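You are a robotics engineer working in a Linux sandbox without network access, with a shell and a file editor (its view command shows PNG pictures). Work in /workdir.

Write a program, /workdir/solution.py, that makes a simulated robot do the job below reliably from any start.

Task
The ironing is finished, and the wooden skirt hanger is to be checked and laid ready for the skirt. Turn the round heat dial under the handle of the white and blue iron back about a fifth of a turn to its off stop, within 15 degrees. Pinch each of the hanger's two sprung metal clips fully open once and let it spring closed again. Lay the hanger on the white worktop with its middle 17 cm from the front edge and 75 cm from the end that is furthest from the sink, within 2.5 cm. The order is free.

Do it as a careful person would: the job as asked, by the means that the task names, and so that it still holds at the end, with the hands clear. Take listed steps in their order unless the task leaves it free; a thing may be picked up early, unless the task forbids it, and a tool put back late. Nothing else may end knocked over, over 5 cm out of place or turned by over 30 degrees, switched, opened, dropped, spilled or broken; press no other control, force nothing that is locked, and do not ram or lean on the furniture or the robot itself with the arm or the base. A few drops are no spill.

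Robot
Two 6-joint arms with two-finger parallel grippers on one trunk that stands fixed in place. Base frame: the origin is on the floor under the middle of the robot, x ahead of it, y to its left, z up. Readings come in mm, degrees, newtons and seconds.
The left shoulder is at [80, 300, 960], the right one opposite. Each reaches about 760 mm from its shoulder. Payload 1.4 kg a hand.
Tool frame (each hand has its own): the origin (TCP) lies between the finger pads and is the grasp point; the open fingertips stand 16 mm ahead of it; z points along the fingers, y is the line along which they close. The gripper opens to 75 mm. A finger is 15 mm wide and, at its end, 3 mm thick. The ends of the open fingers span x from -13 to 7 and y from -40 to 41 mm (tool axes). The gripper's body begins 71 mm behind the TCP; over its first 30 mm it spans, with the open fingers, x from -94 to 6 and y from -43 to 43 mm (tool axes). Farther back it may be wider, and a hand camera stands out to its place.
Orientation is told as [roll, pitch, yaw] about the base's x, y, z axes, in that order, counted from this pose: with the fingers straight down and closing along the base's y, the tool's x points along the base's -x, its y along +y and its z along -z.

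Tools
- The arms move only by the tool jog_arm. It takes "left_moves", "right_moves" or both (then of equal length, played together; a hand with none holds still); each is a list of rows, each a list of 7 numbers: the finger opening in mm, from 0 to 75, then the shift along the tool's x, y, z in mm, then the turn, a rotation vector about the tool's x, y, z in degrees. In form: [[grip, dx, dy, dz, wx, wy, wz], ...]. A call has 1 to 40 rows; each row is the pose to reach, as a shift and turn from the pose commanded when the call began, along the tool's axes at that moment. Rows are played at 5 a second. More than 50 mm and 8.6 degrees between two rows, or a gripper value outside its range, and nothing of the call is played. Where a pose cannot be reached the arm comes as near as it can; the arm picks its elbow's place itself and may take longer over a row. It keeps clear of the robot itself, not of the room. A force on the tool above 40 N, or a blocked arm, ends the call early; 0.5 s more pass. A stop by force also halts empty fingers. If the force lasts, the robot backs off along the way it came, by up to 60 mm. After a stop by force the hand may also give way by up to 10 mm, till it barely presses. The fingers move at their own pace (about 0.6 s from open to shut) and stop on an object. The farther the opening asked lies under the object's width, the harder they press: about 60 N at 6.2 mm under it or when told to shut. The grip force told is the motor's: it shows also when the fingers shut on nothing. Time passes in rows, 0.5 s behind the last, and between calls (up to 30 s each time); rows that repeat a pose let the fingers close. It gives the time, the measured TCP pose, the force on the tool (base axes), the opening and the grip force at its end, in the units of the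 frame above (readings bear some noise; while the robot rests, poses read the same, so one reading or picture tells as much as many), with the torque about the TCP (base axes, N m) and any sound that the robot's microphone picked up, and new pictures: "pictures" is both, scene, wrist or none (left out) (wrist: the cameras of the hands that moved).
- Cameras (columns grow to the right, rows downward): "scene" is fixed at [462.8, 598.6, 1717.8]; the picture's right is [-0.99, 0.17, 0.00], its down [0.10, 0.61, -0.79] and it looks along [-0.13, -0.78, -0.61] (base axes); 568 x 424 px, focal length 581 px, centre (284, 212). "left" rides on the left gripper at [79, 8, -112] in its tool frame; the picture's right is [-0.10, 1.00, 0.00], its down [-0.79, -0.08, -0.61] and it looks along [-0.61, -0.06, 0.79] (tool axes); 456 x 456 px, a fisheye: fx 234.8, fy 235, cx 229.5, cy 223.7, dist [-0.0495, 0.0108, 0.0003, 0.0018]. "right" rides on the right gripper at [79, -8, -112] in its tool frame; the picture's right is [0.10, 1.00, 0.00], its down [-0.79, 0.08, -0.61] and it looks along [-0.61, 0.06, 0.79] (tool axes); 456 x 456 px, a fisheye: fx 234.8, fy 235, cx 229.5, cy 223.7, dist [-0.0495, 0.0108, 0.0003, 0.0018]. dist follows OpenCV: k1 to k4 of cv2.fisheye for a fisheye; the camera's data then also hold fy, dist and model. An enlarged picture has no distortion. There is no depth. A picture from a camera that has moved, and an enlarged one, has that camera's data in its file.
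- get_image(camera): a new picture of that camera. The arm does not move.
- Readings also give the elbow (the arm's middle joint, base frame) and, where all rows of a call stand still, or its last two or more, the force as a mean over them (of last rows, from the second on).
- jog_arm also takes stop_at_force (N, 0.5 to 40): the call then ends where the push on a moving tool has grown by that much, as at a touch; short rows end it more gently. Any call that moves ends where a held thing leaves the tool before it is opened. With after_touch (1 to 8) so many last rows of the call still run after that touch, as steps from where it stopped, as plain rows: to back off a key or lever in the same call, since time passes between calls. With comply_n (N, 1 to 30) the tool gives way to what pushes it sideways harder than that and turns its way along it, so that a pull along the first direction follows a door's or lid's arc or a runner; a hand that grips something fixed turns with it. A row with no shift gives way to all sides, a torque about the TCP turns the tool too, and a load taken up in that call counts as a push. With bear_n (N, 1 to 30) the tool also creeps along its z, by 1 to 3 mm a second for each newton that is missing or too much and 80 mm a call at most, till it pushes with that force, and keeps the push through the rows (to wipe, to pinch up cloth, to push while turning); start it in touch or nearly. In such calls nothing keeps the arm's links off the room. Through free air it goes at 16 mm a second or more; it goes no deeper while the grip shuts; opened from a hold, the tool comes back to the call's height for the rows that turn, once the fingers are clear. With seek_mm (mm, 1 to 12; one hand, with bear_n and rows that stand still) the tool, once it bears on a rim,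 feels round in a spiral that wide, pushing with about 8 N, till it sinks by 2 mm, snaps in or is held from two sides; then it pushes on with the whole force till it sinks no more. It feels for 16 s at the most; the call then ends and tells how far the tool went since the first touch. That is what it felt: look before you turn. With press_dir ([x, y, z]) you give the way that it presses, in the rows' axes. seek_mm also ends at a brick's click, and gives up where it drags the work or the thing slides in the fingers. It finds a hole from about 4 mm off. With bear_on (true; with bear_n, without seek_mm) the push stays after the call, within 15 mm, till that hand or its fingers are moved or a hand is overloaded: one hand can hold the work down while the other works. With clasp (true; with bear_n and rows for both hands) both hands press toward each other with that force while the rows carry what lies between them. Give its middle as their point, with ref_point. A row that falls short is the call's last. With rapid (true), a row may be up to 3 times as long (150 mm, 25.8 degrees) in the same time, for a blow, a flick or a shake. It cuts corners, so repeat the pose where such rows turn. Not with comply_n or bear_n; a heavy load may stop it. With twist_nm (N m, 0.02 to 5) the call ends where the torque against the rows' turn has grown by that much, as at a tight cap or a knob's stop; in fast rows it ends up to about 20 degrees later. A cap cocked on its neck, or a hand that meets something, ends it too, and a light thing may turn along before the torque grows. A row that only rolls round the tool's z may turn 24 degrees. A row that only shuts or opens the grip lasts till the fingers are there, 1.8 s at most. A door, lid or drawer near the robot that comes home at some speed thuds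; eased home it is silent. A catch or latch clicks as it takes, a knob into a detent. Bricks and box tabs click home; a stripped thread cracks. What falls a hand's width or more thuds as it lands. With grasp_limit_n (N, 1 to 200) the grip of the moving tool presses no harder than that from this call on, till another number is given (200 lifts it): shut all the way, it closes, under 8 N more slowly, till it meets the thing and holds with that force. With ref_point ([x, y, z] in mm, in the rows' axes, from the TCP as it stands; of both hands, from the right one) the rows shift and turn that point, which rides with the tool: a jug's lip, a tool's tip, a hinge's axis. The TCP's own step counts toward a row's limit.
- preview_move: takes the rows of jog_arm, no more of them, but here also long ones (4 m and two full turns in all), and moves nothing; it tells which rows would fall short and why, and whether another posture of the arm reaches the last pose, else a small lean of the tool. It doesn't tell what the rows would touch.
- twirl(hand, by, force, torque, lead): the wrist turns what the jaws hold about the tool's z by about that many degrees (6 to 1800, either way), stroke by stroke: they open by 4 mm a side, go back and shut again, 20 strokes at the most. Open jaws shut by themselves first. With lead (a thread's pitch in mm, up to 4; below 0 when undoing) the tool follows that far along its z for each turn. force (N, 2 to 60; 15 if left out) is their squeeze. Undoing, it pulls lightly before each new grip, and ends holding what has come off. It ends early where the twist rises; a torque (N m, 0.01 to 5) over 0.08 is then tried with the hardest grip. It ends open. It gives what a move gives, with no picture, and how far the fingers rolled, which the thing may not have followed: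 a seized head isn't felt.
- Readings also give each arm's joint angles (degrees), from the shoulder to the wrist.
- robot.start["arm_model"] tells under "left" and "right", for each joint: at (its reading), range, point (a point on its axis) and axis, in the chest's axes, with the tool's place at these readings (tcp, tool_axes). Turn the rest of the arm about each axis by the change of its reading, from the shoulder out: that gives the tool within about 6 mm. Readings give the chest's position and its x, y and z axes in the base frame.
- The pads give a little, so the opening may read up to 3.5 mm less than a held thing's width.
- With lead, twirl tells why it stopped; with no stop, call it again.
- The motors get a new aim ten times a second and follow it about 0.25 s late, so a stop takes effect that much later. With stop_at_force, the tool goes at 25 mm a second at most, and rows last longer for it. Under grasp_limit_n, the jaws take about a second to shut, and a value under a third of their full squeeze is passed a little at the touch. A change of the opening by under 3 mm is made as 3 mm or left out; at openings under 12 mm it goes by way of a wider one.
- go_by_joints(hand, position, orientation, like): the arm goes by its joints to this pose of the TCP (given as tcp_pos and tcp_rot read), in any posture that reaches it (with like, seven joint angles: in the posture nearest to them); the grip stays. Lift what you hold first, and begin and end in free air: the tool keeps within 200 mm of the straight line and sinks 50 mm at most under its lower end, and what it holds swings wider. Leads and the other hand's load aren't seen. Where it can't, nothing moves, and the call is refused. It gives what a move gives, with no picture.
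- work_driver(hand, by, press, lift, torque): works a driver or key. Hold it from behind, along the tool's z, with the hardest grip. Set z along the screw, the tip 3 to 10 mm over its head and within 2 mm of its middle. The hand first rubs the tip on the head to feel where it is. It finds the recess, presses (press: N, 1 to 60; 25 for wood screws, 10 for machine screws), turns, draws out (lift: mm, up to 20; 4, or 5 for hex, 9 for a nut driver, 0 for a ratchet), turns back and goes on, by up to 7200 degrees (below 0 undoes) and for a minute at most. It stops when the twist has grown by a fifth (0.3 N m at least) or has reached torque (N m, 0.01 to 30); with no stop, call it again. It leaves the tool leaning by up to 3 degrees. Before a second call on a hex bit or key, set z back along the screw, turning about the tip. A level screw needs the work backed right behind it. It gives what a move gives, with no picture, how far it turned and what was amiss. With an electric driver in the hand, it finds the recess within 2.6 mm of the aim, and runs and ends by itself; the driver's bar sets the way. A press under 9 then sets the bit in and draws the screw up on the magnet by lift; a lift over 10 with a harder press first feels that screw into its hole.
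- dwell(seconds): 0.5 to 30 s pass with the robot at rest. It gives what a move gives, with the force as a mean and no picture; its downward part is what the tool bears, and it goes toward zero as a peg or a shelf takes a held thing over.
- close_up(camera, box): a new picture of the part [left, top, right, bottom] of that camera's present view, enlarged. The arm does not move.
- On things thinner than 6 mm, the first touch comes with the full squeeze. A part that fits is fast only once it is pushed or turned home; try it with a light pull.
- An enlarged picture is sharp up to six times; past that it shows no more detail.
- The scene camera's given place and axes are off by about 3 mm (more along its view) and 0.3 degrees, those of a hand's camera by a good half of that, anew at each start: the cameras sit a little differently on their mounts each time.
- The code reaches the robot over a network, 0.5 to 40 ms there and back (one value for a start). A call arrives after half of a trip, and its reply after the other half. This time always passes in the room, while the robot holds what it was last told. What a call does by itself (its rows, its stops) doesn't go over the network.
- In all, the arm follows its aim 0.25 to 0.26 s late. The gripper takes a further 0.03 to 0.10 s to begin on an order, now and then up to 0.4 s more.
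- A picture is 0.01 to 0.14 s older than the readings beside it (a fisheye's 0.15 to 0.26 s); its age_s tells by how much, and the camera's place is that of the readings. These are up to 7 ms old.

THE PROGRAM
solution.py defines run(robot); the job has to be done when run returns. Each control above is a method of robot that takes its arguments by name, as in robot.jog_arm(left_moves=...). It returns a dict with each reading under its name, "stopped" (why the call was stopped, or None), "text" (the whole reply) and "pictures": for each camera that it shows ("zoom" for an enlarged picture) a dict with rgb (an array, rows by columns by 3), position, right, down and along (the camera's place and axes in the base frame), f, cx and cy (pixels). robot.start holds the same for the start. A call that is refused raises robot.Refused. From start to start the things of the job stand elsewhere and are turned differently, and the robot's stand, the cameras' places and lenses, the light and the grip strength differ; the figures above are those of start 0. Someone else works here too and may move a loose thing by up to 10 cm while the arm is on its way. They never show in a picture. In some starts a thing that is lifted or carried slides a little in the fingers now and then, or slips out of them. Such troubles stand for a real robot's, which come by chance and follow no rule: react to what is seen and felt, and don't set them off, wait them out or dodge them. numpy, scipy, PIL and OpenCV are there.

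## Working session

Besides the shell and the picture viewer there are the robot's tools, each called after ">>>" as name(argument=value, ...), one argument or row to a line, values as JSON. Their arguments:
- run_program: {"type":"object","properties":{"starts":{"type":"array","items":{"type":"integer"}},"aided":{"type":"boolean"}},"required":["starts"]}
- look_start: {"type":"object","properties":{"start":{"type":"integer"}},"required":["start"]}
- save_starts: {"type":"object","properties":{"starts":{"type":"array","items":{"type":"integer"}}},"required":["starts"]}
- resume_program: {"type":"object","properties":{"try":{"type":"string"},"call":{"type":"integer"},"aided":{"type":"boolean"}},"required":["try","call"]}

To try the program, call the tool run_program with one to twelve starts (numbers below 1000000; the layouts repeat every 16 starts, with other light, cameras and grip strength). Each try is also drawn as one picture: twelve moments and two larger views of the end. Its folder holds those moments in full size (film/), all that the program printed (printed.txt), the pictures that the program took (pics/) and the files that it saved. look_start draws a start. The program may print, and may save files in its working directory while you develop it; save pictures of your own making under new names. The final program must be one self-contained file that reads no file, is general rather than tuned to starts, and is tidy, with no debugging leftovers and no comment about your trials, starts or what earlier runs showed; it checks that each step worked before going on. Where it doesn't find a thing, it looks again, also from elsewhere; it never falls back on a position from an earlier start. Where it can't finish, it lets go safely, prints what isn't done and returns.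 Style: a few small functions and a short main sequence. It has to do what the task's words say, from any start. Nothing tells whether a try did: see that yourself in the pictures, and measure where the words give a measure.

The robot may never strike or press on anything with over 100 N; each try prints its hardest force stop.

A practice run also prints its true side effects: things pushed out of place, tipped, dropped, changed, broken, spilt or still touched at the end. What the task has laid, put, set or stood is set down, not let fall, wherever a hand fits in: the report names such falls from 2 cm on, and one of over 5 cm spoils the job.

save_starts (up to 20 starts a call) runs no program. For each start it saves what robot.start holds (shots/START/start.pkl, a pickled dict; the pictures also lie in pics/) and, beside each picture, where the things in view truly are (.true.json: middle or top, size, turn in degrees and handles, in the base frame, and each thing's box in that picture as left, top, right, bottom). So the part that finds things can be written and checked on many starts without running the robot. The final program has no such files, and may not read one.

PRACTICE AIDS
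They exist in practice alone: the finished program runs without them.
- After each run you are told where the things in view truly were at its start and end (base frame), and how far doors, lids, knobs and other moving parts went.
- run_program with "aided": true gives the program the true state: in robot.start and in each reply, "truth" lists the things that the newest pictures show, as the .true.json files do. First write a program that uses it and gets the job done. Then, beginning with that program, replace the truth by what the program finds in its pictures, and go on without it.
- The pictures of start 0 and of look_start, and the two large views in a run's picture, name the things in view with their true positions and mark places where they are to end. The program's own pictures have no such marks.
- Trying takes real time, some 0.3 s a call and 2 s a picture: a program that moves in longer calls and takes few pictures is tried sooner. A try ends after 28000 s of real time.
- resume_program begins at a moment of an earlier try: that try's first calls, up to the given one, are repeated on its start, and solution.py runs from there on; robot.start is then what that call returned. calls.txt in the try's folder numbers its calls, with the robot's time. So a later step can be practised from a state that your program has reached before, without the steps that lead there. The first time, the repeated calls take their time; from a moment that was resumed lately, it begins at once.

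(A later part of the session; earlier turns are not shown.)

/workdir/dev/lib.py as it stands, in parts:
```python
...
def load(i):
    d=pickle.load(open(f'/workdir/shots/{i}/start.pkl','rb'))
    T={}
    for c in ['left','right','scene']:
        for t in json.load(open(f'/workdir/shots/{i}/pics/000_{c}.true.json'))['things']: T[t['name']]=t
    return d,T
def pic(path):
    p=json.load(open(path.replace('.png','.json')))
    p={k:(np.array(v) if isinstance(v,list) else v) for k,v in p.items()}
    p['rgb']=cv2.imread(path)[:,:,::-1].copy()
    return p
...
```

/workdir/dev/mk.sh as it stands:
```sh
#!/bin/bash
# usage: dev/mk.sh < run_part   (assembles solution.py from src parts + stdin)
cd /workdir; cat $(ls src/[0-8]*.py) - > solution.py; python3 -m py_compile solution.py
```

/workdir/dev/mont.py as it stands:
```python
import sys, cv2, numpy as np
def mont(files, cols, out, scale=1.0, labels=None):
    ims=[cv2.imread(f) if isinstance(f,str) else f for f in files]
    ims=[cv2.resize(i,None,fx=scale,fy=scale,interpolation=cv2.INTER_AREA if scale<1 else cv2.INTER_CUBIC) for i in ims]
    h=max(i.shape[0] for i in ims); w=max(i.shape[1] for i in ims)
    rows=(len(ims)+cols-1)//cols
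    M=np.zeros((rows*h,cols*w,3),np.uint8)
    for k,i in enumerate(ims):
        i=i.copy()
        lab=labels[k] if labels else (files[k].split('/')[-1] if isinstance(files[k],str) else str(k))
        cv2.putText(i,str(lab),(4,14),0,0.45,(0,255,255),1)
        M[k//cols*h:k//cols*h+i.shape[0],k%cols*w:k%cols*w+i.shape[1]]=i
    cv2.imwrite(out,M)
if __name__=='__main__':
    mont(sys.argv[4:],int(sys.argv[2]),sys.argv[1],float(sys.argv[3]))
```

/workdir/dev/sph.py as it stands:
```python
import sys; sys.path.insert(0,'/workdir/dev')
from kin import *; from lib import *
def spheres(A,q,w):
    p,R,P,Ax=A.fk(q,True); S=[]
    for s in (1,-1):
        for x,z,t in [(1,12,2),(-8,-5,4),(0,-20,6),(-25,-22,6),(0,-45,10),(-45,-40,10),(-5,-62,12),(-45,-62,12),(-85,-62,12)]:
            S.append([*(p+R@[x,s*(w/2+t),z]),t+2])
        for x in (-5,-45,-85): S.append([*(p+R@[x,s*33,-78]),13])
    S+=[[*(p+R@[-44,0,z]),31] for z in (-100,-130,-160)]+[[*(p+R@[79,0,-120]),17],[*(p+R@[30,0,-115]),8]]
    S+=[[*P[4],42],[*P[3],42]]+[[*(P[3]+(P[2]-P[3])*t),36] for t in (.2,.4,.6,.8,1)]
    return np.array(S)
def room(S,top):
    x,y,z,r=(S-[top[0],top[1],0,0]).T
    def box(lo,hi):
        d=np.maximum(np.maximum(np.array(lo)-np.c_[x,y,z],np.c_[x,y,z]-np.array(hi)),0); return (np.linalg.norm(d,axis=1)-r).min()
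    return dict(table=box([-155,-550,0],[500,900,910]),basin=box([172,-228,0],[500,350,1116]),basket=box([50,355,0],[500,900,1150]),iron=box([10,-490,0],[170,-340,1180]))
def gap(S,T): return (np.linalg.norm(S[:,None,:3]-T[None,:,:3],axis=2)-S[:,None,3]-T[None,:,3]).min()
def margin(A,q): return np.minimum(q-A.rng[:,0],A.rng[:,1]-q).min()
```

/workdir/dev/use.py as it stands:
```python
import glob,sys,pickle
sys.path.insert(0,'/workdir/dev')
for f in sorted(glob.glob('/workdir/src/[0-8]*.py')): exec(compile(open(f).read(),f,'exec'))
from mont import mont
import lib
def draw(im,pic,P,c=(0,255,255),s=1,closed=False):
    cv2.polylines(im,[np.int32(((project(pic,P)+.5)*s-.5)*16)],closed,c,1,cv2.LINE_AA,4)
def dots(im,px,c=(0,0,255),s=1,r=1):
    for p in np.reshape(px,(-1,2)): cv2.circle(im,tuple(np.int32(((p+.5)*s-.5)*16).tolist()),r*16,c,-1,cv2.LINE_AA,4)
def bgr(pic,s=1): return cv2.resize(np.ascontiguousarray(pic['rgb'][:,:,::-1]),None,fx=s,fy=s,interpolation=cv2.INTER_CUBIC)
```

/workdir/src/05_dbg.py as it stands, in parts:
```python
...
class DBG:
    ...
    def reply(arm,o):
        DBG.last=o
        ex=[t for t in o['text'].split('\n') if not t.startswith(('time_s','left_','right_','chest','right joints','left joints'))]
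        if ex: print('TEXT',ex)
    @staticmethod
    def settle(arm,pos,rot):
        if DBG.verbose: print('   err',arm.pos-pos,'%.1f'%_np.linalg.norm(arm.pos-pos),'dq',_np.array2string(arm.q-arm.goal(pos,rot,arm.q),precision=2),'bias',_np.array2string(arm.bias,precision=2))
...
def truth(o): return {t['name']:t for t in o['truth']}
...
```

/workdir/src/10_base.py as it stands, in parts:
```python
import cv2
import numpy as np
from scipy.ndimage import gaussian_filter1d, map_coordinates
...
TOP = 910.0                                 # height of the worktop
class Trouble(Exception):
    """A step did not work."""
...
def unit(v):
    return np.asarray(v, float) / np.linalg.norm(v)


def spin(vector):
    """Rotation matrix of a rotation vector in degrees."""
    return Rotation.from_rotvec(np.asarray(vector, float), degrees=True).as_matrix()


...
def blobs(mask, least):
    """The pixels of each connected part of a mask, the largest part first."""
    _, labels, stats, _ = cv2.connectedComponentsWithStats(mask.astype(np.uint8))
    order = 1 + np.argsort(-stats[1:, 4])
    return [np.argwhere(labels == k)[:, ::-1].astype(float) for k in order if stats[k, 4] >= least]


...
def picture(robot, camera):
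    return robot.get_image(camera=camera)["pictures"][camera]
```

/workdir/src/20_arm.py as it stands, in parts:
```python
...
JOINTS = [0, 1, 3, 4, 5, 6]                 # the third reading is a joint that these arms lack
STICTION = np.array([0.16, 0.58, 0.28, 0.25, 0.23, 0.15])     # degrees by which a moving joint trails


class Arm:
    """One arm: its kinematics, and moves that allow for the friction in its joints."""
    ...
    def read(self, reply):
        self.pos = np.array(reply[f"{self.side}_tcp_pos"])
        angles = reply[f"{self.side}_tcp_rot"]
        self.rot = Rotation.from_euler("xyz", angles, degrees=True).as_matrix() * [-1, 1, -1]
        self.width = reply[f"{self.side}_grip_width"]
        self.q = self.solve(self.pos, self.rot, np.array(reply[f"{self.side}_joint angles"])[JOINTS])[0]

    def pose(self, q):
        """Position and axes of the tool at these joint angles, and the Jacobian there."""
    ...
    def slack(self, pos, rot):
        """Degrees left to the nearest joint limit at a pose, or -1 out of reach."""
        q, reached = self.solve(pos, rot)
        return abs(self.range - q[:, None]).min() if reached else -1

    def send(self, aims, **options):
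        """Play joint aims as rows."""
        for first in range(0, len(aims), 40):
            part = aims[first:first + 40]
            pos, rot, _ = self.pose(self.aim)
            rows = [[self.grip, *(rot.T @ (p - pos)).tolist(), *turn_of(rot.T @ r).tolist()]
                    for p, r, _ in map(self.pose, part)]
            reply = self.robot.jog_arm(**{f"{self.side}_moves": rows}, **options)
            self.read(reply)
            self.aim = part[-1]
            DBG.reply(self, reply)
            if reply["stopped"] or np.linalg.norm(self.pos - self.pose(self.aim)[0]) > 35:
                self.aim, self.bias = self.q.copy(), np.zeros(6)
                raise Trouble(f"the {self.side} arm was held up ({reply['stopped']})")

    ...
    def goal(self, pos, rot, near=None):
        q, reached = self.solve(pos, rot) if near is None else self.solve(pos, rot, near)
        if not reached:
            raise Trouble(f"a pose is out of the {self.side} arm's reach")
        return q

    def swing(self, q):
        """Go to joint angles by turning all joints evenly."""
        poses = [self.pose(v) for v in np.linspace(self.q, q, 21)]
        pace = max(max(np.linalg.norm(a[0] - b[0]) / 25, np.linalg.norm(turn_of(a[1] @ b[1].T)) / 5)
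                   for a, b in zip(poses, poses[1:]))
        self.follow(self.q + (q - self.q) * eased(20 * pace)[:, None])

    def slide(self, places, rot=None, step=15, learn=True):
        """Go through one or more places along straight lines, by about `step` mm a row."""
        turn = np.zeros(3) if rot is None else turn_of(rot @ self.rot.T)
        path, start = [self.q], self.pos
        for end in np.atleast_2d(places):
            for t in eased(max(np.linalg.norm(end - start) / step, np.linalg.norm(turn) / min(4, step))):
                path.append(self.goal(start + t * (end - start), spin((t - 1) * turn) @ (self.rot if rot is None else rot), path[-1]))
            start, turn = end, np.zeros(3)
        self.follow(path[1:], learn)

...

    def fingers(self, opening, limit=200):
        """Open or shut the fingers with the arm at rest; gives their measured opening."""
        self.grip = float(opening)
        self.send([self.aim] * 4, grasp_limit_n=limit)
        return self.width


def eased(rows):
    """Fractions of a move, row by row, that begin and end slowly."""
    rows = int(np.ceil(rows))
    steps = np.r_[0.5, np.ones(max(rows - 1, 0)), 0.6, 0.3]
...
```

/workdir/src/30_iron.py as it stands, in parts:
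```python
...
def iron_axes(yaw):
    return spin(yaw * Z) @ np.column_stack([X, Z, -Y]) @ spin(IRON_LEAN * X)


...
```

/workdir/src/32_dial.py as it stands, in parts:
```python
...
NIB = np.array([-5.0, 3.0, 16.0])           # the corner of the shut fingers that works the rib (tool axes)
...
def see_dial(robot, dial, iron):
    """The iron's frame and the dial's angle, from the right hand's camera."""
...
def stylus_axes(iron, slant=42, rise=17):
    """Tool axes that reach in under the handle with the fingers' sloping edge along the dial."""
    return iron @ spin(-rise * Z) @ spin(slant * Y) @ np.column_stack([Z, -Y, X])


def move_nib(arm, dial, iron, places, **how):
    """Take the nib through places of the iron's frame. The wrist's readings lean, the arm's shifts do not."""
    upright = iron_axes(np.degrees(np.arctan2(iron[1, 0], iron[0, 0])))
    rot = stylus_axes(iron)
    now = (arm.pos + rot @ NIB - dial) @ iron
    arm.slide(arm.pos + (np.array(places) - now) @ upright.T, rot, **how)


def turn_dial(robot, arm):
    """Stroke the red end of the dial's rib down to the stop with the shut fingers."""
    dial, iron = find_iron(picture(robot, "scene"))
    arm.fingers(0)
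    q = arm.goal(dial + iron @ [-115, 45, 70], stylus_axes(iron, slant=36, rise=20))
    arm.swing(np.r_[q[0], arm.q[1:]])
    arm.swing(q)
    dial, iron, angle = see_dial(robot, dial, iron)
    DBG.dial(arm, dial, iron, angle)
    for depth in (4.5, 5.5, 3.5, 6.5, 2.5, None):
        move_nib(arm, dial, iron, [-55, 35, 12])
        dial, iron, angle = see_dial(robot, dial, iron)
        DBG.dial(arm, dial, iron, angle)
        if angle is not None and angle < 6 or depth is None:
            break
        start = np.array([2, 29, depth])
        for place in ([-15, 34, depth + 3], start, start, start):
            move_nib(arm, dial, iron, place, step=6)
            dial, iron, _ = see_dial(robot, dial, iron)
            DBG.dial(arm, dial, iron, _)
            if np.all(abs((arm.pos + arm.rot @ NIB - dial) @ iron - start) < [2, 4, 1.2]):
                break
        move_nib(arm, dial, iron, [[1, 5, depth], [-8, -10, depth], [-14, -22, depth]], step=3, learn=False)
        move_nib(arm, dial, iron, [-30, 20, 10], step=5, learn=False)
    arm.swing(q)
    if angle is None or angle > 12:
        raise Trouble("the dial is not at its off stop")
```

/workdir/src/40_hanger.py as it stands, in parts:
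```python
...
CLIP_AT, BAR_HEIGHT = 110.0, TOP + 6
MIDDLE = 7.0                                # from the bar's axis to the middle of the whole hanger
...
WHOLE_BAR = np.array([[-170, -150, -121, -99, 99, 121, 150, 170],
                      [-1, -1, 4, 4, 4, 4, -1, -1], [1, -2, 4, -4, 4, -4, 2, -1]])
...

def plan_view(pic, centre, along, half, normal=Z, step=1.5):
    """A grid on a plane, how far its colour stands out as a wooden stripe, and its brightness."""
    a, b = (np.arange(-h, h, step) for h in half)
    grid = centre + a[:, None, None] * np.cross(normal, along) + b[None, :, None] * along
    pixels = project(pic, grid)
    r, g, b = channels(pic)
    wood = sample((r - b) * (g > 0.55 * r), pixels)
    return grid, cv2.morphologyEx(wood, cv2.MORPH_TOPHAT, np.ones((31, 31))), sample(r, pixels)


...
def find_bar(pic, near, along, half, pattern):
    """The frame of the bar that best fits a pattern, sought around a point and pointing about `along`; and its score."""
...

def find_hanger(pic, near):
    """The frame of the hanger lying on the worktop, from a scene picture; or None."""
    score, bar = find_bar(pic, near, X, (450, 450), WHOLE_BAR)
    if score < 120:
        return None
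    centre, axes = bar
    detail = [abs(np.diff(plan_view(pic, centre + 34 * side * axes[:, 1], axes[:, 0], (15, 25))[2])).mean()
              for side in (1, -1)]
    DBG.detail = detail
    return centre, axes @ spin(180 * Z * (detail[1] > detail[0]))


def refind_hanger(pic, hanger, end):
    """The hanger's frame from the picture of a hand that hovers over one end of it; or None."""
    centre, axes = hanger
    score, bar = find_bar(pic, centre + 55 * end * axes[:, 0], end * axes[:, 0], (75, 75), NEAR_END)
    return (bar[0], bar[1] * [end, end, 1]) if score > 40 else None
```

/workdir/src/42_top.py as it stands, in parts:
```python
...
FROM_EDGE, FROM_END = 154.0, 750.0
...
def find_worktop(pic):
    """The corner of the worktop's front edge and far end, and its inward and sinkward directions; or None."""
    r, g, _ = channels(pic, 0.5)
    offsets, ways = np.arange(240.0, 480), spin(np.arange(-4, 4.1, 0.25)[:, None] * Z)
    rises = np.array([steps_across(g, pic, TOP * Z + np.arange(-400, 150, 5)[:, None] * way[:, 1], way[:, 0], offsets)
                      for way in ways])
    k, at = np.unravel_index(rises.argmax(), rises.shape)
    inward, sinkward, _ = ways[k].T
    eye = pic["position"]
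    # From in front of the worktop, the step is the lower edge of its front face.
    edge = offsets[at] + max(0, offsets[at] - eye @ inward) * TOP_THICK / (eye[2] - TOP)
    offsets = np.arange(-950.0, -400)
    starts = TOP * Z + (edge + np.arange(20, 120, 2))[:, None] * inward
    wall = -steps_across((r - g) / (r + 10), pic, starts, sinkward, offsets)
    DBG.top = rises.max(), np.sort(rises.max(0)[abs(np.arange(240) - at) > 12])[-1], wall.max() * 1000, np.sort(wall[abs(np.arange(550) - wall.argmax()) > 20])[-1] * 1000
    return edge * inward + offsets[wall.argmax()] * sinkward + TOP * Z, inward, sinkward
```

View /workdir/dev/m.png

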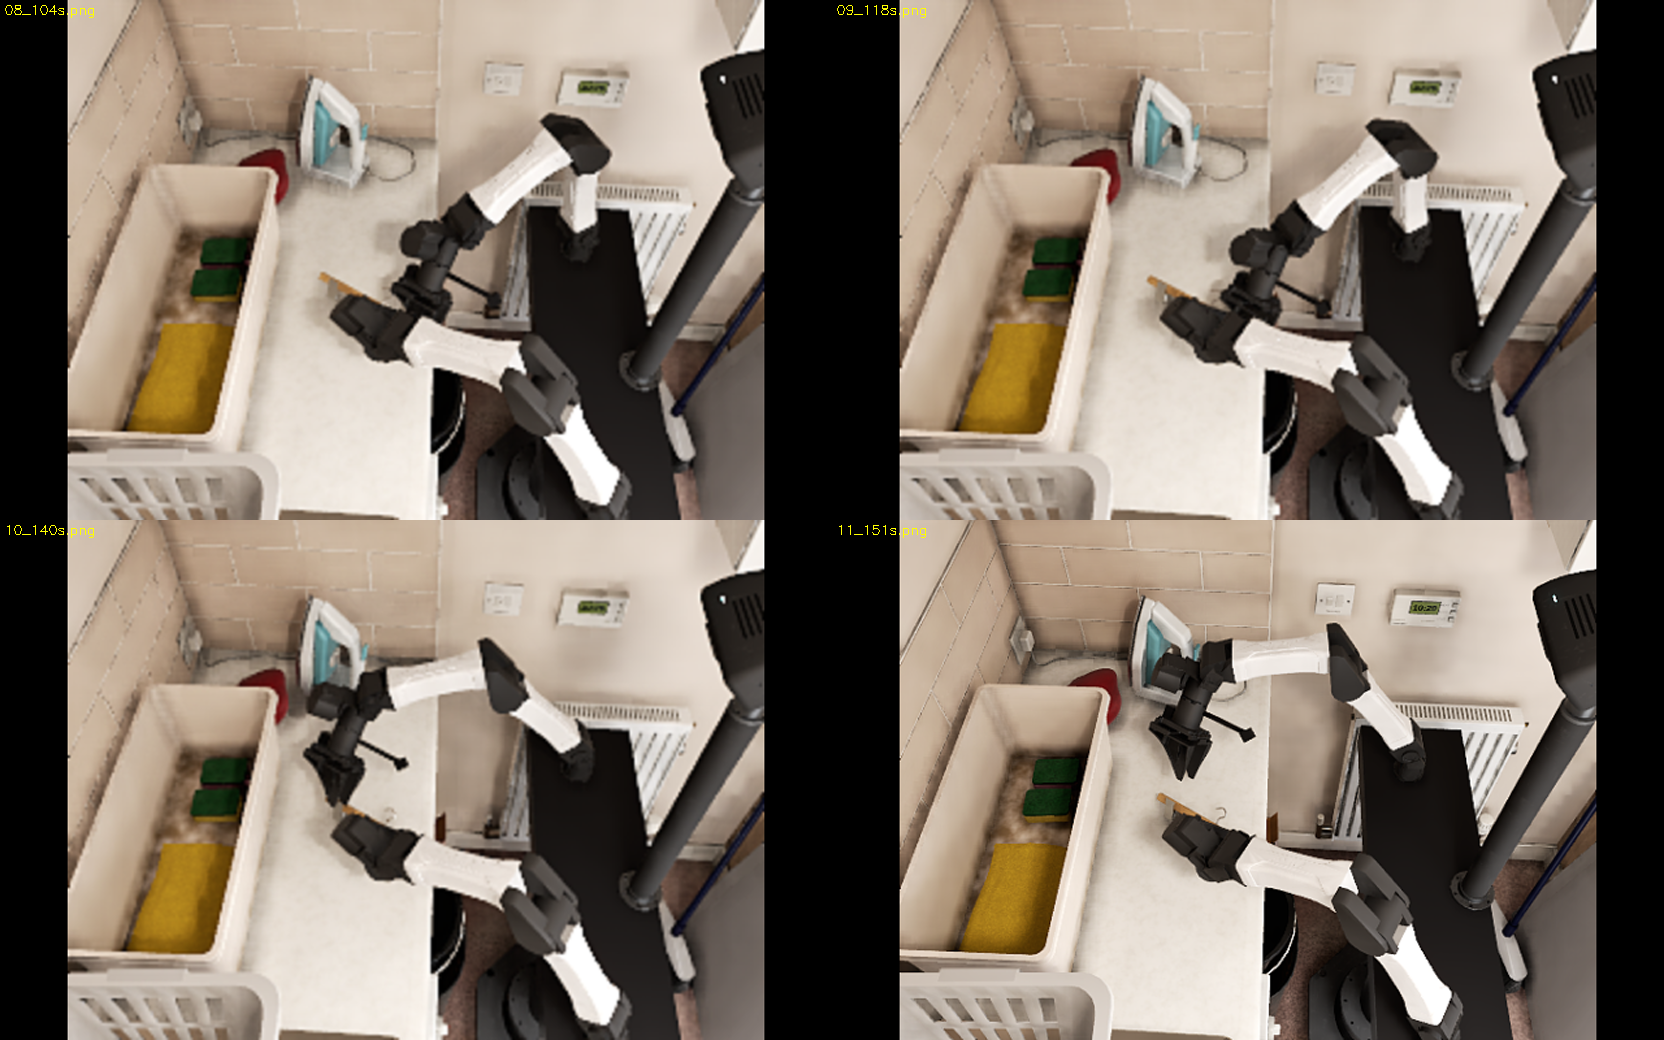

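```bash
cd /workdir && python3 - <<'E'
p='src/20_arm.py'; s=open(p).read()
a=s.index("    def settle("); b=s.index("    def fingers(")
s=s[:a]+s[b:]
s=s.replace('''STICTION = np.array([0.16, 0.58, 0.28, 0.25, 0.23, 0.15])     # degrees by which a moving joint trails
''','''STICTION = np.array([0.16, 0.58, 0.28, 0.25, 0.23, 0.15])     # degrees by which a moving joint trails
FOLDED = np.array([0, 4, 90, 85, 90, 0.0])  # joint angles that hold a hand above and before the worktop's edge
ASIDE = {"left": np.array([-50, 4, 90, 85, 90, 0.0]), "right": np.array([-15, 2, 30, 85, 90, 0.0])}
''')
s=s.replace('''    def slide(self''','''    def travel(self, q):
        """Go to joint angles the safe way: fold up, turn the shoulder, reach out."""
        for via in (np.r_[self.q[0], FOLDED[1:]], np.r_[q[0], FOLDED[1:]], q):
            if abs(via - self.q).max() > 3 and abs(q - self.q).max() > 3:
                self.swing(via)

    def slide(self''')
s=s.replace('''    def fingers(self, opening, limit=200):''','''    def fingers(self, opening):''').replace(", grasp_limit_n=limit","")
s=s.replace("def send(self, aims, **options):","def send(self, aims):").replace("rows}, **options)","rows})")
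s=s.replace('''        self.width = reply[f"{self.side}_grip_width"]
''','''        self.width = reply[f"{self.side}_grip_width"]
''')
open(p,'w').write(s)
E
cat > src/45_carry.py <<'E'


# --------------------------------------------------- handling the hanger

GRIP_AT = 42.0                              # from the bar's middle to where it is gripped
HOLD_HEIGHT, HOLD_ROLL = 44.0, 45.0         # how the left hand offers the clips to the right one


def lying(point, yaw):
    """The frame of a hanger that lies with its middle at a point and its hook to the right."""
    axes = spin((180 + yaw) * Z)
    return np.r_[point[:2], BAR_HEIGHT] - MIDDLE * axes[:, 1], axes


def grip_pose(hanger, grip, rise=0.0):
    """The tool's pose on the bar with its tip level with the bar's underside, or some way above.

    A grip names the end of the bar (+1 or -1) that the hand leans to, and by how many degrees."""
    (centre, axes), (end, lean) = hanger, grip
    rot = np.diag([end, -end, -1]) @ spin(-lean * Y)
    return centre + axes @ [end * GRIP_AT, 0, -6 - (rot @ [7, 0, 16])[2]] + rise * Z, axes @ rot


def choose_grip(arm, hangers):
    """A grip with which the arm can hold the hanger in all these frames, or None."""
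    def merit(grip):
        return min(8, *(arm.slack(*grip_pose(hanger, grip, rise)) for hanger in hangers for rise in (0, 70)))
    grip = max(((end, lean) for end in (1, -1) for lean in (20, 25, 15, 30, 10, 0)), key=merit)
    return grip if merit(grip) > 2 else None


def touch_down(arm, hanger, grip):
    """Lower the hand to its place on the lying bar, till the worktop lightly stops it."""
    for rise in (-4, -9, -14):
        pos, rot = grip_pose(hanger, grip, rise)
        arm.slide(pos, rot, step=4, learn=False)
        DBG.at(arm, grip_pose(hanger, grip)[0], 'down')
        if arm.pos[2] - pos[2] > 5:
            break


def take(robot, arm, hanger, grip):
    """Grip and lift the hanger, looking again on the way down; gives how far from `hanger` the hand found it."""
    arm.fingers(50)
    arm.travel(arm.goal(*grip_pose(hanger, grip, 70)))
    found = hanger
    for rise in (35, 15):
        found = refind_hanger(picture(robot, arm.side), found, grip[0])
        DBG.bar(arm, found, hanger)
        if found is None or np.linalg.norm(found[0] - hanger[0]) > 35:
            raise Trouble("the hanger is no longer where it was seen")
        arm.slide(*grip_pose(found, grip, rise))
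    touch_down(arm, found, grip)
    arm.fingers(0)
    arm.slide(*grip_pose(found, grip, 30), step=6, learn=False)
    DBG.at(arm, grip_pose(found, grip, 30)[0], 'lift')
    if not arm.holding():
        raise Trouble("the fingers did not get the bar")
    return found[0] - hanger[0]


def lay(arm, hanger, grip):
    """Carry the hanger low over the worktop, set it down in a frame and let go."""
    arm.slide(*grip_pose(hanger, grip, 30))
    arm.slide(*grip_pose(hanger, grip, 14), step=6)
    touch_down(arm, hanger, grip)
    arm.fingers(45)
    arm.slide(*grip_pose(hanger, grip, 70), step=10, learn=False)


def pinch_pose(hanger, clip, back=0.0):
    """The tool's pose with one finger over a clip's lever and the other under the bar, or some way back."""
    centre, axes = hanger
    return centre + axes @ [clip * CLIP_AT + 6, back, 4], axes @ np.column_stack([X, Z, -Y])


def pinch(robot, arm, hanger, clip):
    """Pinch a clip of the held hanger open and let it spring shut."""
    for deeper in (0, 12, 20):
        for back in (55, 40):
            arm.slide(*pinch_pose(hanger, clip, back))
            hanger = refind_held(picture(robot, arm.side), hanger, clip)
        arm.slide(*pinch_pose(hanger, clip, 36), step=6)
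        arm.slide(*pinch_pose(hanger, clip, -deeper), step=6, learn=False)
        DBG.pinch(arm, hanger, clip, deeper, 0)
        width = arm.fingers(0)
        DBG.pinch(arm, hanger, clip, deeper, 1)
        arm.fingers(46)
        arm.slide(*pinch_pose(hanger, clip, 70), learn=False)
        if 14 < width < 19:
            return
    raise Trouble("a clip was not pinched open")
E
cat >> src/40_hanger.py <<'E'


def refind_held(pic, hanger, clip):
    """The frame of the hanger in the other hand, from the end of its bar as seen from the hook's side."""
    centre, axes = hanger
    end = np.array([149, -6, 0]) * clip
    grid, wood, _ = plan_view(pic, centre + axes @ (end - 35 * clip * X), axes[:, 0], (45, 75), axes[:, 1], 1.0)
    parts = blobs(wood > 22, 400)
    if not parts:
        raise Trouble("the hand camera does not show the held bar")
    x, y, z = ((grid[tuple(parts[0].astype(int).T[::-1])] - centre) @ axes).T
    tip = clip * np.percentile(clip * x, 99.5)
    near = abs(x - tip) < 75
    slope, height = np.polyfit(x[near] - tip, z[near], 1)
    sight = unit(centre + axes @ [tip, y[0], height] - pic["position"])
    seen = pic["position"] + sight * (sight @ (centre + axes @ end - pic["position"]))
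    DBG.held((seen - centre) @ axes - end, slope)
    if abs(slope) > 0.3 or np.linalg.norm(seen - centre - axes @ end) > 35:
        raise Trouble("the bar has shifted in the fingers")
    axes = axes @ spin(-np.degrees(np.arctan(slope)) * Y)
    return seen - axes @ end, axes
E
cat >> src/20_arm.py <<'E'
E
python3 - <<'E'
p='/workdir/src/20_arm.py'; s=open(p).read()
s=s.replace('''        return self.width

''','''        return self.width

    def holding(self):
        return self.grip == 0 and 11 < self.width < 20

''',1)
open(p,'w').write(s)
E
cat >> src/05_dbg.py <<'E'
DBG.held=lambda d,s: print(' held',d,'%.1f'%_np.degrees(s))
def _pinch(arm,h,clip,deeper,k):
    t=''
    if 'truth' in DBG.last:
        T=truth(arm.robot.get_image(camera='right')); t=T.get('skirt hanger %s clip'%('right' if clip>0 else 'left'))
        t=t and (t['now'],(t['pivot']-h[0])@h[1]-[110*clip,-10,8])
    print(' pinch',clip,deeper,'err',(arm.pos-pinch_pose(h,clip,-deeper)[0])@h[1],'lag',arm.pos-arm.pose(arm.aim)[0],'w',arm.width,t)
DBG.pinch=_pinch
E
cat > dev/t17.py <<'E'
exec(open('/workdir/dev/use.py').read())
import sph,kin,types
print(open('/workdir/dev/t6.py').read())
E
python3 dev/t17.py
```

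```text
exec(open('/workdir/dev/use.py').read())
import sph,kin
class Rb: pass
def iron_spheres(D,F):
    S=[[0,y,54.5,16] for y in range(-70,71,10)]+[[0,55,62,14],[0,85,30,20],[0,100,0,22]]+[[x,y,-30,22] for x in (-30,0,30) for y in range(-80,110,20)]+[[x,-90,z,15] for x in (-40,0,40) for z in (-30,0,30,55)]
    S=np.array(S,float); return np.c_[D+S[:,:3]@F.T,S[:,3]]
for s in range(16):
    d,T=lib.load(s); r=Rb(); r.start=d; H=Arm(r,'right'); A=kin.Arm(d,'right')
    Ft=iron_axes(-110); Dt=np.array(T['steam iron heat dial']['pivot'])+4.2*Ft[:,2]; I=iron_spheres(Dt,Ft); top=Dt-[95,-421,0]
    D,F=find_iron(d['pictures']['scene'])
    q0=H.goal(H.pos+(1015-H.pos[2])*Z*(H.pos[2]<1000),H.rot,H.q)
    q1=H.goal(D+F@[-110,30,80],stylus_axes(F))
    def cl(a,b):
        g=[];t=[];bs=[]
        for q in np.linspace(a,b,30):
            S=sph.spheres(A,q,0); g.append(sph.gap(S,I)); rm=sph.room(S,top); t.append(rm['table']); bs.append(rm['basin'])
        return np.array([min(g),min(t),min(bs)])
    qv=q0.copy(); qv[0]=q1[0]
    print(s,H.pos,q0,q1,cl(q0,q1),'via',cl(q0,qv),cl(qv,q1))
```

```bash
cd /workdir && cat > dev/t17.py <<'E'
exec(open('/workdir/dev/use.py').read())
import sph,kin,types
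def iron_spheres(D,F):
    S=[[0,y,54.5,16] for y in range(-70,71,10)]+[[0,55,62,14],[0,85,30,20],[0,100,0,22]]+[[x,y,-30,22] for x in (-30,0,30) for y in range(-80,110,20)]+[[x,-90,z,15] for x in (-40,0,40) for z in (-30,0,30,55)]
    S=np.array(S,float); return np.c_[D+S[:,:3]@F.T,S[:,3]]
d,T=lib.load(1); rb=types.SimpleNamespace(start=d); L,R=Arm(rb,'left'),Arm(rb,'right'); A={h:kin.Arm(d,h) for h in ('left','right')}
def legs(a,b): 
    v=[a,np.r_[a[0],FOLDED[1:]],np.r_[b[0],FOLDED[1:]],b]; return np.vstack([np.linspace(p,q,15) for p,q in zip(v,v[1:])])
def cl(side,path,top,w=50,other=None):
    I=iron_spheres(top+[95,-421,108],iron_axes(-110)); o=[]
    for q in path:
        S=sph.spheres(A[side],q,w); r=sph.room(S,top); o.append([r['table'],r['basin'],r['basket'],sph.gap(S,I),sph.gap(S,other) if other is not None else 0])
    return np.min(o,0).astype(int)
if __name__=='__main__':
  print('low start',cl('right',np.linspace(R.q,FOLDED,20),np.array([480,-200,910.]),75))
  for tx in (480,530):
   for y,yaw in ((-60,-30),(-20,-30),(20,-30),(60,-30),(-20,-20),(20,-20)):
    st=lying(np.array([tx-148+100,y]),yaw); hold=st[0]+44*Z,st[1]@spin(45*X); top0=np.array([tx,0,910.]); top2=np.array([tx,-200,910.])
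    goals=[lying(np.array([tx+3,gy]),np.degrees(np.arctan2(gy-300,tx-57))) for gy in (0,200)]
    g=choose_grip(L,[st,hold]+goals); gr=[choose_grip(R,[lying(np.array(p),0),st]) for p in ((tx-40,-106),(tx,-281),(tx,-106),(tx+60,-200))]
    if not g: print(tx,y,yaw,'no grip'); continue
    ql=L.goal(*grip_pose(hold,g)); SL=sph.spheres(A['left'],ql,15)
    sl=[round(R.slack(*pinch_pose(hold,c,b))) for c in (-1,1) for b in (-20,70)]
    print(tx,y,yaw,g,gr,sl,end=' ')
    if min(sl)>0:
        qs=[R.goal(*pinch_pose(hold,c,b)) for c,b in ((-1,70),(-1,0),(1,70),(1,0))]
        print('in',cl('right',legs(ASIDE['right'],qs[0]),top0,46,SL),'far',cl('right',np.linspace(qs[0],qs[1],5),top0,46,SL),'near',cl('right',np.linspace(qs[2],qs[3],5),top0,46,SL),'out',cl('right',legs(qs[2],FOLDED),top0,46,SL),'L',cl('left',legs(ASIDE['left'],L.goal(*grip_pose(st,g,70))),top2)[:3])
    else: print()
E
python3 dev/t17.py
```

```text
low start [ -8 211 410 243   0]
480 -60 -30 (1, 20) [(1, 30), (1, 30), (1, 30), (1, 30)] [55, 42, 45, 49] in [ 67  71 474  87  99] far [ 22  46 431  87  83] near [ 22 237 368 272   7] out [ 65 237 417 108  60] L [ 71 169 107]
480 -20 -30 (1, 20) [None, None, None, None] [57, 45, 41, 44] in [ 67  71 434  99  99] far [ 22  46 391 128  83] near [ 22 237 334 306   7] out [ 65 237 383 108  60] L [ 71 169 106]
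480 20 -30 (1, 20) [None, None, None, None] [58, 48, 38, 40] in [ 66  71 394  99  99] far [ 22  46 351 170  83] near [ 22 237 301 340   7] out [ 66 237 350 108  60] L [ 71 169 106]
480 60 -30 (1, 20) [None, None, None, None] [55, 49, 35, 36] in [ 66  71 354  99  99] far [ 22  46 311 210  83] near [ 22 237 269 365   7] out [ 67 237 318 108  60] L [ 71 169  75]
480 -20 -20 (1, 20) [(1, 30), (1, 30), (1, 30), (1, 30)] [45, 32, 51, 57] in [ 72  48 418  99  99] far [ 22  31 372 128  83] near [ 22 238 355 275   7] out [ 65 237 403 108  60] L [ 71 175 107]
480 20 -20 (1, 20) [None, None, None, None] [46, 35, 48, 52] in [ 72  48 378  99  99] far [ 22  31 332 170  83] near [ 22 238 322 312   7] out [ 65 237 369 108  60] L [ 71 175 105]
530 -60 -30 (1, 30) [(1, 30), (1, 30), (1, 30), (1, 30)] [45, 34, 49, 53] in [ 72  71 474  86 116] far [ 22  46 431  86 101] near [ 22 237 368 270   2] out [ 68 262 417 153  53] L [ 72 183 155]
530 -20 -30 (1, 30) [None, None, None, None] [47, 37, 45, 48] in [ 71  71 434 127 116] far [ 22  46 391 127 101] near [ 22 237 334 305   2] out [ 68 262 383 153  53] L [ 72 183 141]
530 20 -30 (1, 30) [None, None, None, None] [45, 39, 41, 44] in [ 71  71 394 145 116] far [ 22  46 351 169 101] near [ 22 237 301 341   2] out [ 69 262 350 153  53] L [ 72 183 109]
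530 60 -30 (1, 30) [None, None, None, None] [35, 40, 39, 40] in [ 72  71 354 145 116] far [ 22  46 311 209 101] near [ 22 237 269 370   2] out [ 70 262 318 153  53] L [ 72 183  80]
530 -20 -20 (1, 30) [(1, 30), (1, 30), (1, 30), (1, 30)] [-1, -1, 55, 56] 
530 20 -20 (1, 30) [None, None, None, None] [-1, -1, 51, 56] 
```

```bash
cd /workdir && cat > dev/t18.py <<'E'
__name__='x'; exec(open('/workdir/dev/t17.py').read())
for GRIP_AT in (42,34):
  for lean in (20,30):
    st=lying(np.array([480,-50]),-30); hold=st[0]+44*Z,st[1]@spin(45*X)
    SL=sph.spheres(A['left'],L.goal(*grip_pose(hold,(1,lean))),15); S=sph.spheres(A['right'],R.goal(*pinch_pose(hold,1,0)),46)
    D=np.linalg.norm(S[:,None,:3]-SL[None,:,:3],axis=2)-S[:,None,3]-SL[None,:,3]; i,j=np.unravel_index(D.argmin(),D.shape)
    print(GRIP_AT,lean,D.min().round(1),(S[i,:3]-hold[0])@hold[1],S[i,3],(SL[j,:3]-hold[0])@hold[1],SL[j,3])
GRIP_AT=34
for tx in (480,530):
  for dx in (80,100):
   for y in (-50,-20,0,20):
    o=[]
    for yaw in (-20,-10,0):
        st=lying(np.array([tx-148+dx,y]),yaw)
        o.append([[int(min(H.slack(*grip_pose(st,(1,l),r)) for r in (0,70))) for l in (15,20,25,30)] for H in (R,L)])
    print(tx,dx,y,o)
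E
python3 dev/t18.py
```

```text
42 20 7.2 [71. 40. 37.] 12.0 [57.4 17.5 53.7] 12.0
42 30 2.9 [71. 40. 37.] 12.0 [64.5 17.5 50.3] 12.0
34 20 11.4 [71. 40. 37.] 12.0 [49.4 17.5 53.7] 12.0
34 30 5.9 [71. 40. 37.] 12.0 [56.5 17.5 50.3] 12.0
480 80 -50 [[[5, 9, 13, 17], [1, 13, 22, 30]], [[8, 14, 19, 24], [-1, 9, 18, 26]], [[12, 18, 24, 30], [-1, 3, 12, 19]]]
480 80 -20 [[[-1, 4, 8, 12], [8, 17, 26, 34]], [[4, 10, 15, 20], [6, 14, 22, 29]], [[8, 14, 21, 27], [3, 10, 17, 24]]]
480 80 0 [[[-1, -1, 4, 8], [11, 20, 28, 35]], [[0, 6, 12, 17], [9, 17, 24, 31]], [[4, 11, 18, 24], [7, 14, 20, 26]]]
480 80 20 [[[-1, -1, -1, 2], [14, 22, 29, 37]], [[-1, 1, 7, 13], [12, 19, 26, 33]], [[-1, 8, 15, 21], [10, 16, 22, 28]]]
480 100 -50 [[[2, 7, 12, 16], [-1, 9, 20, 29]], [[6, 12, 18, 23], [-1, 4, 15, 24]], [[9, 16, 23, 30], [-1, -1, 9, 17]]]
480 100 -20 [[[-1, 1, 6, 11], [4, 15, 24, 33]], [[0, 7, 13, 19], [2, 12, 21, 29]], [[5, 12, 19, 26], [-1, 7, 15, 23]]]
480 100 0 [[[-1, -1, 0, 6], [8, 18, 26, 34]], [[-1, 3, 10, 16], [6, 15, 23, 31]], [[0, 9, 16, 24], [3, 11, 19, 25]]]
480 100 20 [[[-1, -1, -1, -1], [11, 20, 28, 36]], [[-1, -1, 4, 12], [10, 18, 25, 33]], [[-1, 4, 13, 20], [7, 14, 21, 28]]]
530 80 -50 [[[-1, 2, 8, 14], [-1, -1, 15, 26]], [[0, 8, 15, 22], [-1, -1, 9, 21]], [[4, 13, 21, 28], [-1, -1, -1, 13]]]
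530 80 -20 [[[-1, -1, 0, 7], [-1, 9, 21, 30]], [[-1, 1, 10, 17], [-1, 5, 17, 26]], [[-1, 8, 17, 25], [-1, -1, 11, 20]]]
530 80 0 [[[-1, -1, -1, 0], [0, 13, 23, 32]], [[-1, -1, 4, 13], [-1, 11, 20, 29]], [[-1, 1, 13, 21], [-1, 6, 16, 24]]]
530 80 20 [[[-1, -1, -1, -1], [5, 16, 26, 34]], [[-1, -1, -1, 7], [4, 14, 23, 31]], [[-1, -1, 7, 17], [0, 10, 19, 26]]]
530 100 -50 [[[-1, -1, 4, 12], [-1, -1, 6, 23]], [[-1, 4, 13, 20], [-1, -1, -1, 17]], [[-1, 10, 19, 27], [-1, -1, -1, 6]]]
530 100 -20 [[[-1, -1, -1, 2], [-1, -1, 17, 28]], [[-1, -1, 5, 15], [-1, -1, 13, 24]], [[-1, 1, 13, 23], [-1, -1, 5, 18]]]
530 100 0 [[[-1, -1, -1, -1], [-1, 8, 21, 31]], [[-1, -1, -1, 9], [-1, 5, 17, 27]], [[-1, -1, 8, 19], [-1, -1, 12, 22]]]
530 100 20 [[[-1, -1, -1, -1], [-1, 13, 23, 33]], [[-1, -1, -1, -1], [-1, 10, 21, 30]], [[-1, -1, -1, 14], [-1, 6, 16, 25]]]
```

```bash
cd /workdir && python3 - <<'E'
p='src/45_carry.py'; s=open(p).read()
s=s.replace("GRIP_AT = 42.0 ","GRIP_AT = 38.0 ")
s=s.replace('''    return centre + axes @ [clip * CLIP_AT + 6, back, 4], axes @ np.column_stack([X, Z, -Y])
''','''    rot = axes @ spin(-15 * Z) @ np.column_stack([X, Z, -Y])       # slanted away from the holding hand
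    return centre + axes @ [clip * CLIP_AT + 6, 0, 4] - back * rot[:, 2], rot
''')
open(p,'w').write(s)

p='src/32_dial.py'; s=open(p).read()
a=s.index("def turn_dial")
s=s[:a]+'''def stroke_dial(robot, arm, dial, iron, depth):
    """Set the nib beside the rib's red end, `depth` mm over the dial's face, and stroke the rib to its stop."""
    start = np.array([2, 29, depth])
    for place in ([-15, 34, depth + 3], start, start, start):
        move_nib(arm, dial, iron, place, step=6)
        dial, iron, _ = see_dial(robot, dial, iron)
        DBG.dial(arm, dial, iron, _)
        if np.all(abs((arm.pos + arm.rot @ NIB - dial) @ iron - start) < [2, 4, 1.2]):
            break
    move_nib(arm, dial, iron, [[1, 5, depth], [-8, -10, depth], [-14, -22, depth]], step=3, learn=False)
    move_nib(arm, dial, iron, [-30, 20, 10], step=5, learn=False)
    return dial, iron


def dial_to_off(robot, arm, dial, iron):
    """Turn the dial of the iron in this frame to off with the shut fingers."""
    arm.fingers(0)
    outside = arm.goal(dial + iron @ [-115, 45, 70], stylus_axes(iron, slant=36, rise=20))
    arm.travel(outside)
    dial, iron, angle = see_dial(robot, dial, iron)
    DBG.dial(arm, dial, iron, angle)
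    for depth in (4.5, 5.5, 3.5, None):
        move_nib(arm, dial, iron, [-55, 35, 12])
        dial, iron, angle = see_dial(robot, dial, iron)
        DBG.dial(arm, dial, iron, angle)
        off = angle is not None and angle < 6
        if off or depth is None:
            break
        dial, iron = stroke_dial(robot, arm, dial, iron, depth)
    arm.swing(outside)
    arm.travel(FOLDED)
    if not off:
        raise Trouble("the dial is not at its off stop")
'''
open(p,'w').write(s)

p='src/42_top.py'; s=open(p).read()
s=s.replace("    return edge * inward","    if rises.max() < 4 or wall.max() < 0.002:\n        return None\n    return edge * inward")
open(p,'w').write(s)
p='src/40_hanger.py'; s=open(p).read()
s=s.replace("def find_hanger(pic, near):","def find_hanger(pic):").replace("find_bar(pic, near, X, (450, 450), WHOLE_BAR)","find_bar(pic, 500 * X - 100 * Y, X, (480, 360), WHOLE_BAR)")
open(p,'w').write(s)
E
cat > src/50_job.py <<'E'


# ----------------------------------------------------------------- the job

class Job:
    """The three steps. Each may be begun anew after trouble, and goes on from what it then sees."""

    def __init__(self, robot):
        self.robot, self.left, self.right = robot, Arm(robot, "left"), Arm(robot, "right")
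        self.worktop, self.clips = None, [-1, 1]

    def views(self, from_hands):
        """Pictures of the worktop: from the scene camera with the arms ever farther aside, then from each hand."""
        self.left.travel(ASIDE["left"])
        yield picture(self.robot, "scene")
        self.right.travel(ASIDE["right"])
        yield picture(self.robot, "scene")
        for arm, y in ((self.right, -220), (self.left, 100))[:2 * from_hands]:
            arm.travel(arm.goal(np.array([380, y, TOP + 220]), np.diag([-1, 1, -1]) @ spin(-25 * Y)))
            pic = picture(self.robot, arm.side)
            arm.travel(ASIDE[arm.side])
            yield pic

    def look_for(self, finder, name, from_hands=True):
        for pic in self.views(from_hands):
            found = finder(pic)
            if found is not None:
                return found
        raise Trouble(f"the {name} was not found")

    def on_worktop(self, from_edge, from_end):
        """The point of the worktop at these distances from its front edge and its far end."""
        if self.worktop is None:
            self.right.travel(ASIDE["right"])
            self.worktop = self.look_for(find_worktop, "worktop", from_hands=False)
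            DBG.worktop(self.worktop)
        corner, inward, sinkward = self.worktop
        return corner + from_edge * inward + from_end * sinkward

    def goal(self):
        """The hanger's frame in its place, with the bar in line with the left arm."""
        point = self.on_worktop(FROM_EDGE, FROM_END)
        x, y, _ = point - self.left.points[0]
        return lying(point, np.degrees(np.arctan2(y, x)))

    def between_arms(self, yaw):
        """The hanger's frame where both arms reach it."""
        return lying([self.on_worktop(90, FROM_END)[0], -40], yaw)

    def fetch(self, frames):
        """Get the hanger into the left hand, which is to bring it to these frames; the right one passes it over if need be."""
        hanger = self.look_for(find_hanger, "hanger")
        if choose_grip(self.left, [hanger, *frames]) is None:
            over = self.between_arms(-10)
            grip = choose_grip(self.right, [hanger, over])
            if grip is not None:
                take(self.robot, self.right, hanger, grip)
                lay(self.right, over, grip)
                self.right.travel(FOLDED)
                hanger = self.look_for(find_hanger, "hanger")
        grip = choose_grip(self.left, [hanger, *frames])
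        DBG.say('fetch', hanger[0], hanger[1][:, 0], grip)
        if grip is None:
            raise Trouble("the hanger is out of reach")
        return grip, take(self.robot, self.left, hanger, grip)

    def turn_dial(self):
        dial_to_off(self.robot, self.right, *self.look_for(find_iron, "iron"))

    def pinch_clips(self):
        """The left hand holds the hanger with its hook side raised, the right one pinches."""
        if not self.clips:
            return
        goal, level = self.goal(), self.between_arms(-30)
        held = level[0] + HOLD_HEIGHT * Z, level[1] @ spin(HOLD_ROLL * X)
        grip, offset = self.fetch([level, held, goal])
        self.left.slide(*grip_pose(level, grip, 30))
        self.left.slide(*grip_pose(held, grip))
        try:
            self.right.fingers(46)
            self.right.travel(self.right.goal(*pinch_pose(held, self.clips[0], 70)))
            while self.clips:
                self.right.slide(*pinch_pose(held, self.clips[0], 70))
                pinch(self.robot, self.right, held, self.clips[0])
                self.clips.pop(0)
        finally:
            withdraw(self.right)
            self.left.slide(*grip_pose(level, grip, 30))
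            lay(self.left, (goal[0] + offset, goal[1]), grip)

    def place_hanger(self):
        goal = self.goal()
        for tries_left in (2, 1, 0):
            miss = np.linalg.norm(middle(self.look_for(find_hanger, "hanger", from_hands=False)) - middle(goal))
            DBG.say('miss %.1f' % miss)
            if miss < (6 if tries_left else 10):
                return
            if tries_left:
                grip, offset = self.fetch([goal])
                lay(self.left, (goal[0] + offset, goal[1]), grip)
        raise Trouble(f"the hanger lies {miss:.0f} mm off its place")


def withdraw(arm):
    """Set down and let go of what the hand holds, draw it back along its fingers and fold the arm."""
    with suppress(Trouble):
        if arm.holding():
            arm.slide(np.r_[arm.pos[:2], TOP + 10], step=4, learn=False)
    with suppress(Trouble):
        if arm.width > arm.grip + 3:
            arm.fingers(46)
        if arm.pos[2] < TOP + 190 and abs(arm.q - FOLDED)[1:].max() > 5:
            arm.slide(arm.pos - 50 * arm.rot[:, 2], learn=False)
    with suppress(Trouble):
        arm.travel(FOLDED)


def run(robot):
    job = Job(robot)
    steps = {"turn the iron's dial off": job.turn_dial,
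             "pinch both clips": job.pinch_clips,
             "lay the hanger in its place": job.place_hanger}
    for name, step in steps.items():
        for _ in range(5):
            try:
                step()
                break
            except (Trouble, robot.Refused) as trouble:
                print(f"Trouble in the step '{name}': {trouble}")
                withdraw(job.right)
                withdraw(job.left)
        else:
            print(f"NOT DONE: {name}")
E
python3 - <<'E'
p='/workdir/src/10_base.py'; s=open(p).read()
s=s.replace("import cv2\n","from contextlib import suppress\n\nimport cv2\n",1); open(p,'w').write(s)
p='/workdir/src/40_hanger.py'; s=open(p).read()
s=s.replace("def plan_view(",'''def middle(hanger):
    return hanger[0] + MIDDLE * hanger[1][:, 1]


def plan_view(''',1); open(p,'w').write(s)
E
cat >> src/05_dbg.py <<'E'
DBG.say=print
DBG.worktop=lambda w: print('goal',w[0]+141*w[1]+750*w[2],'yaw %.2f'%_np.degrees(w[1][1]),_np.array(DBG.top))
E
dev/mk.sh </dev/null; wc -l solution.py
```

```text
759 solution.py
```

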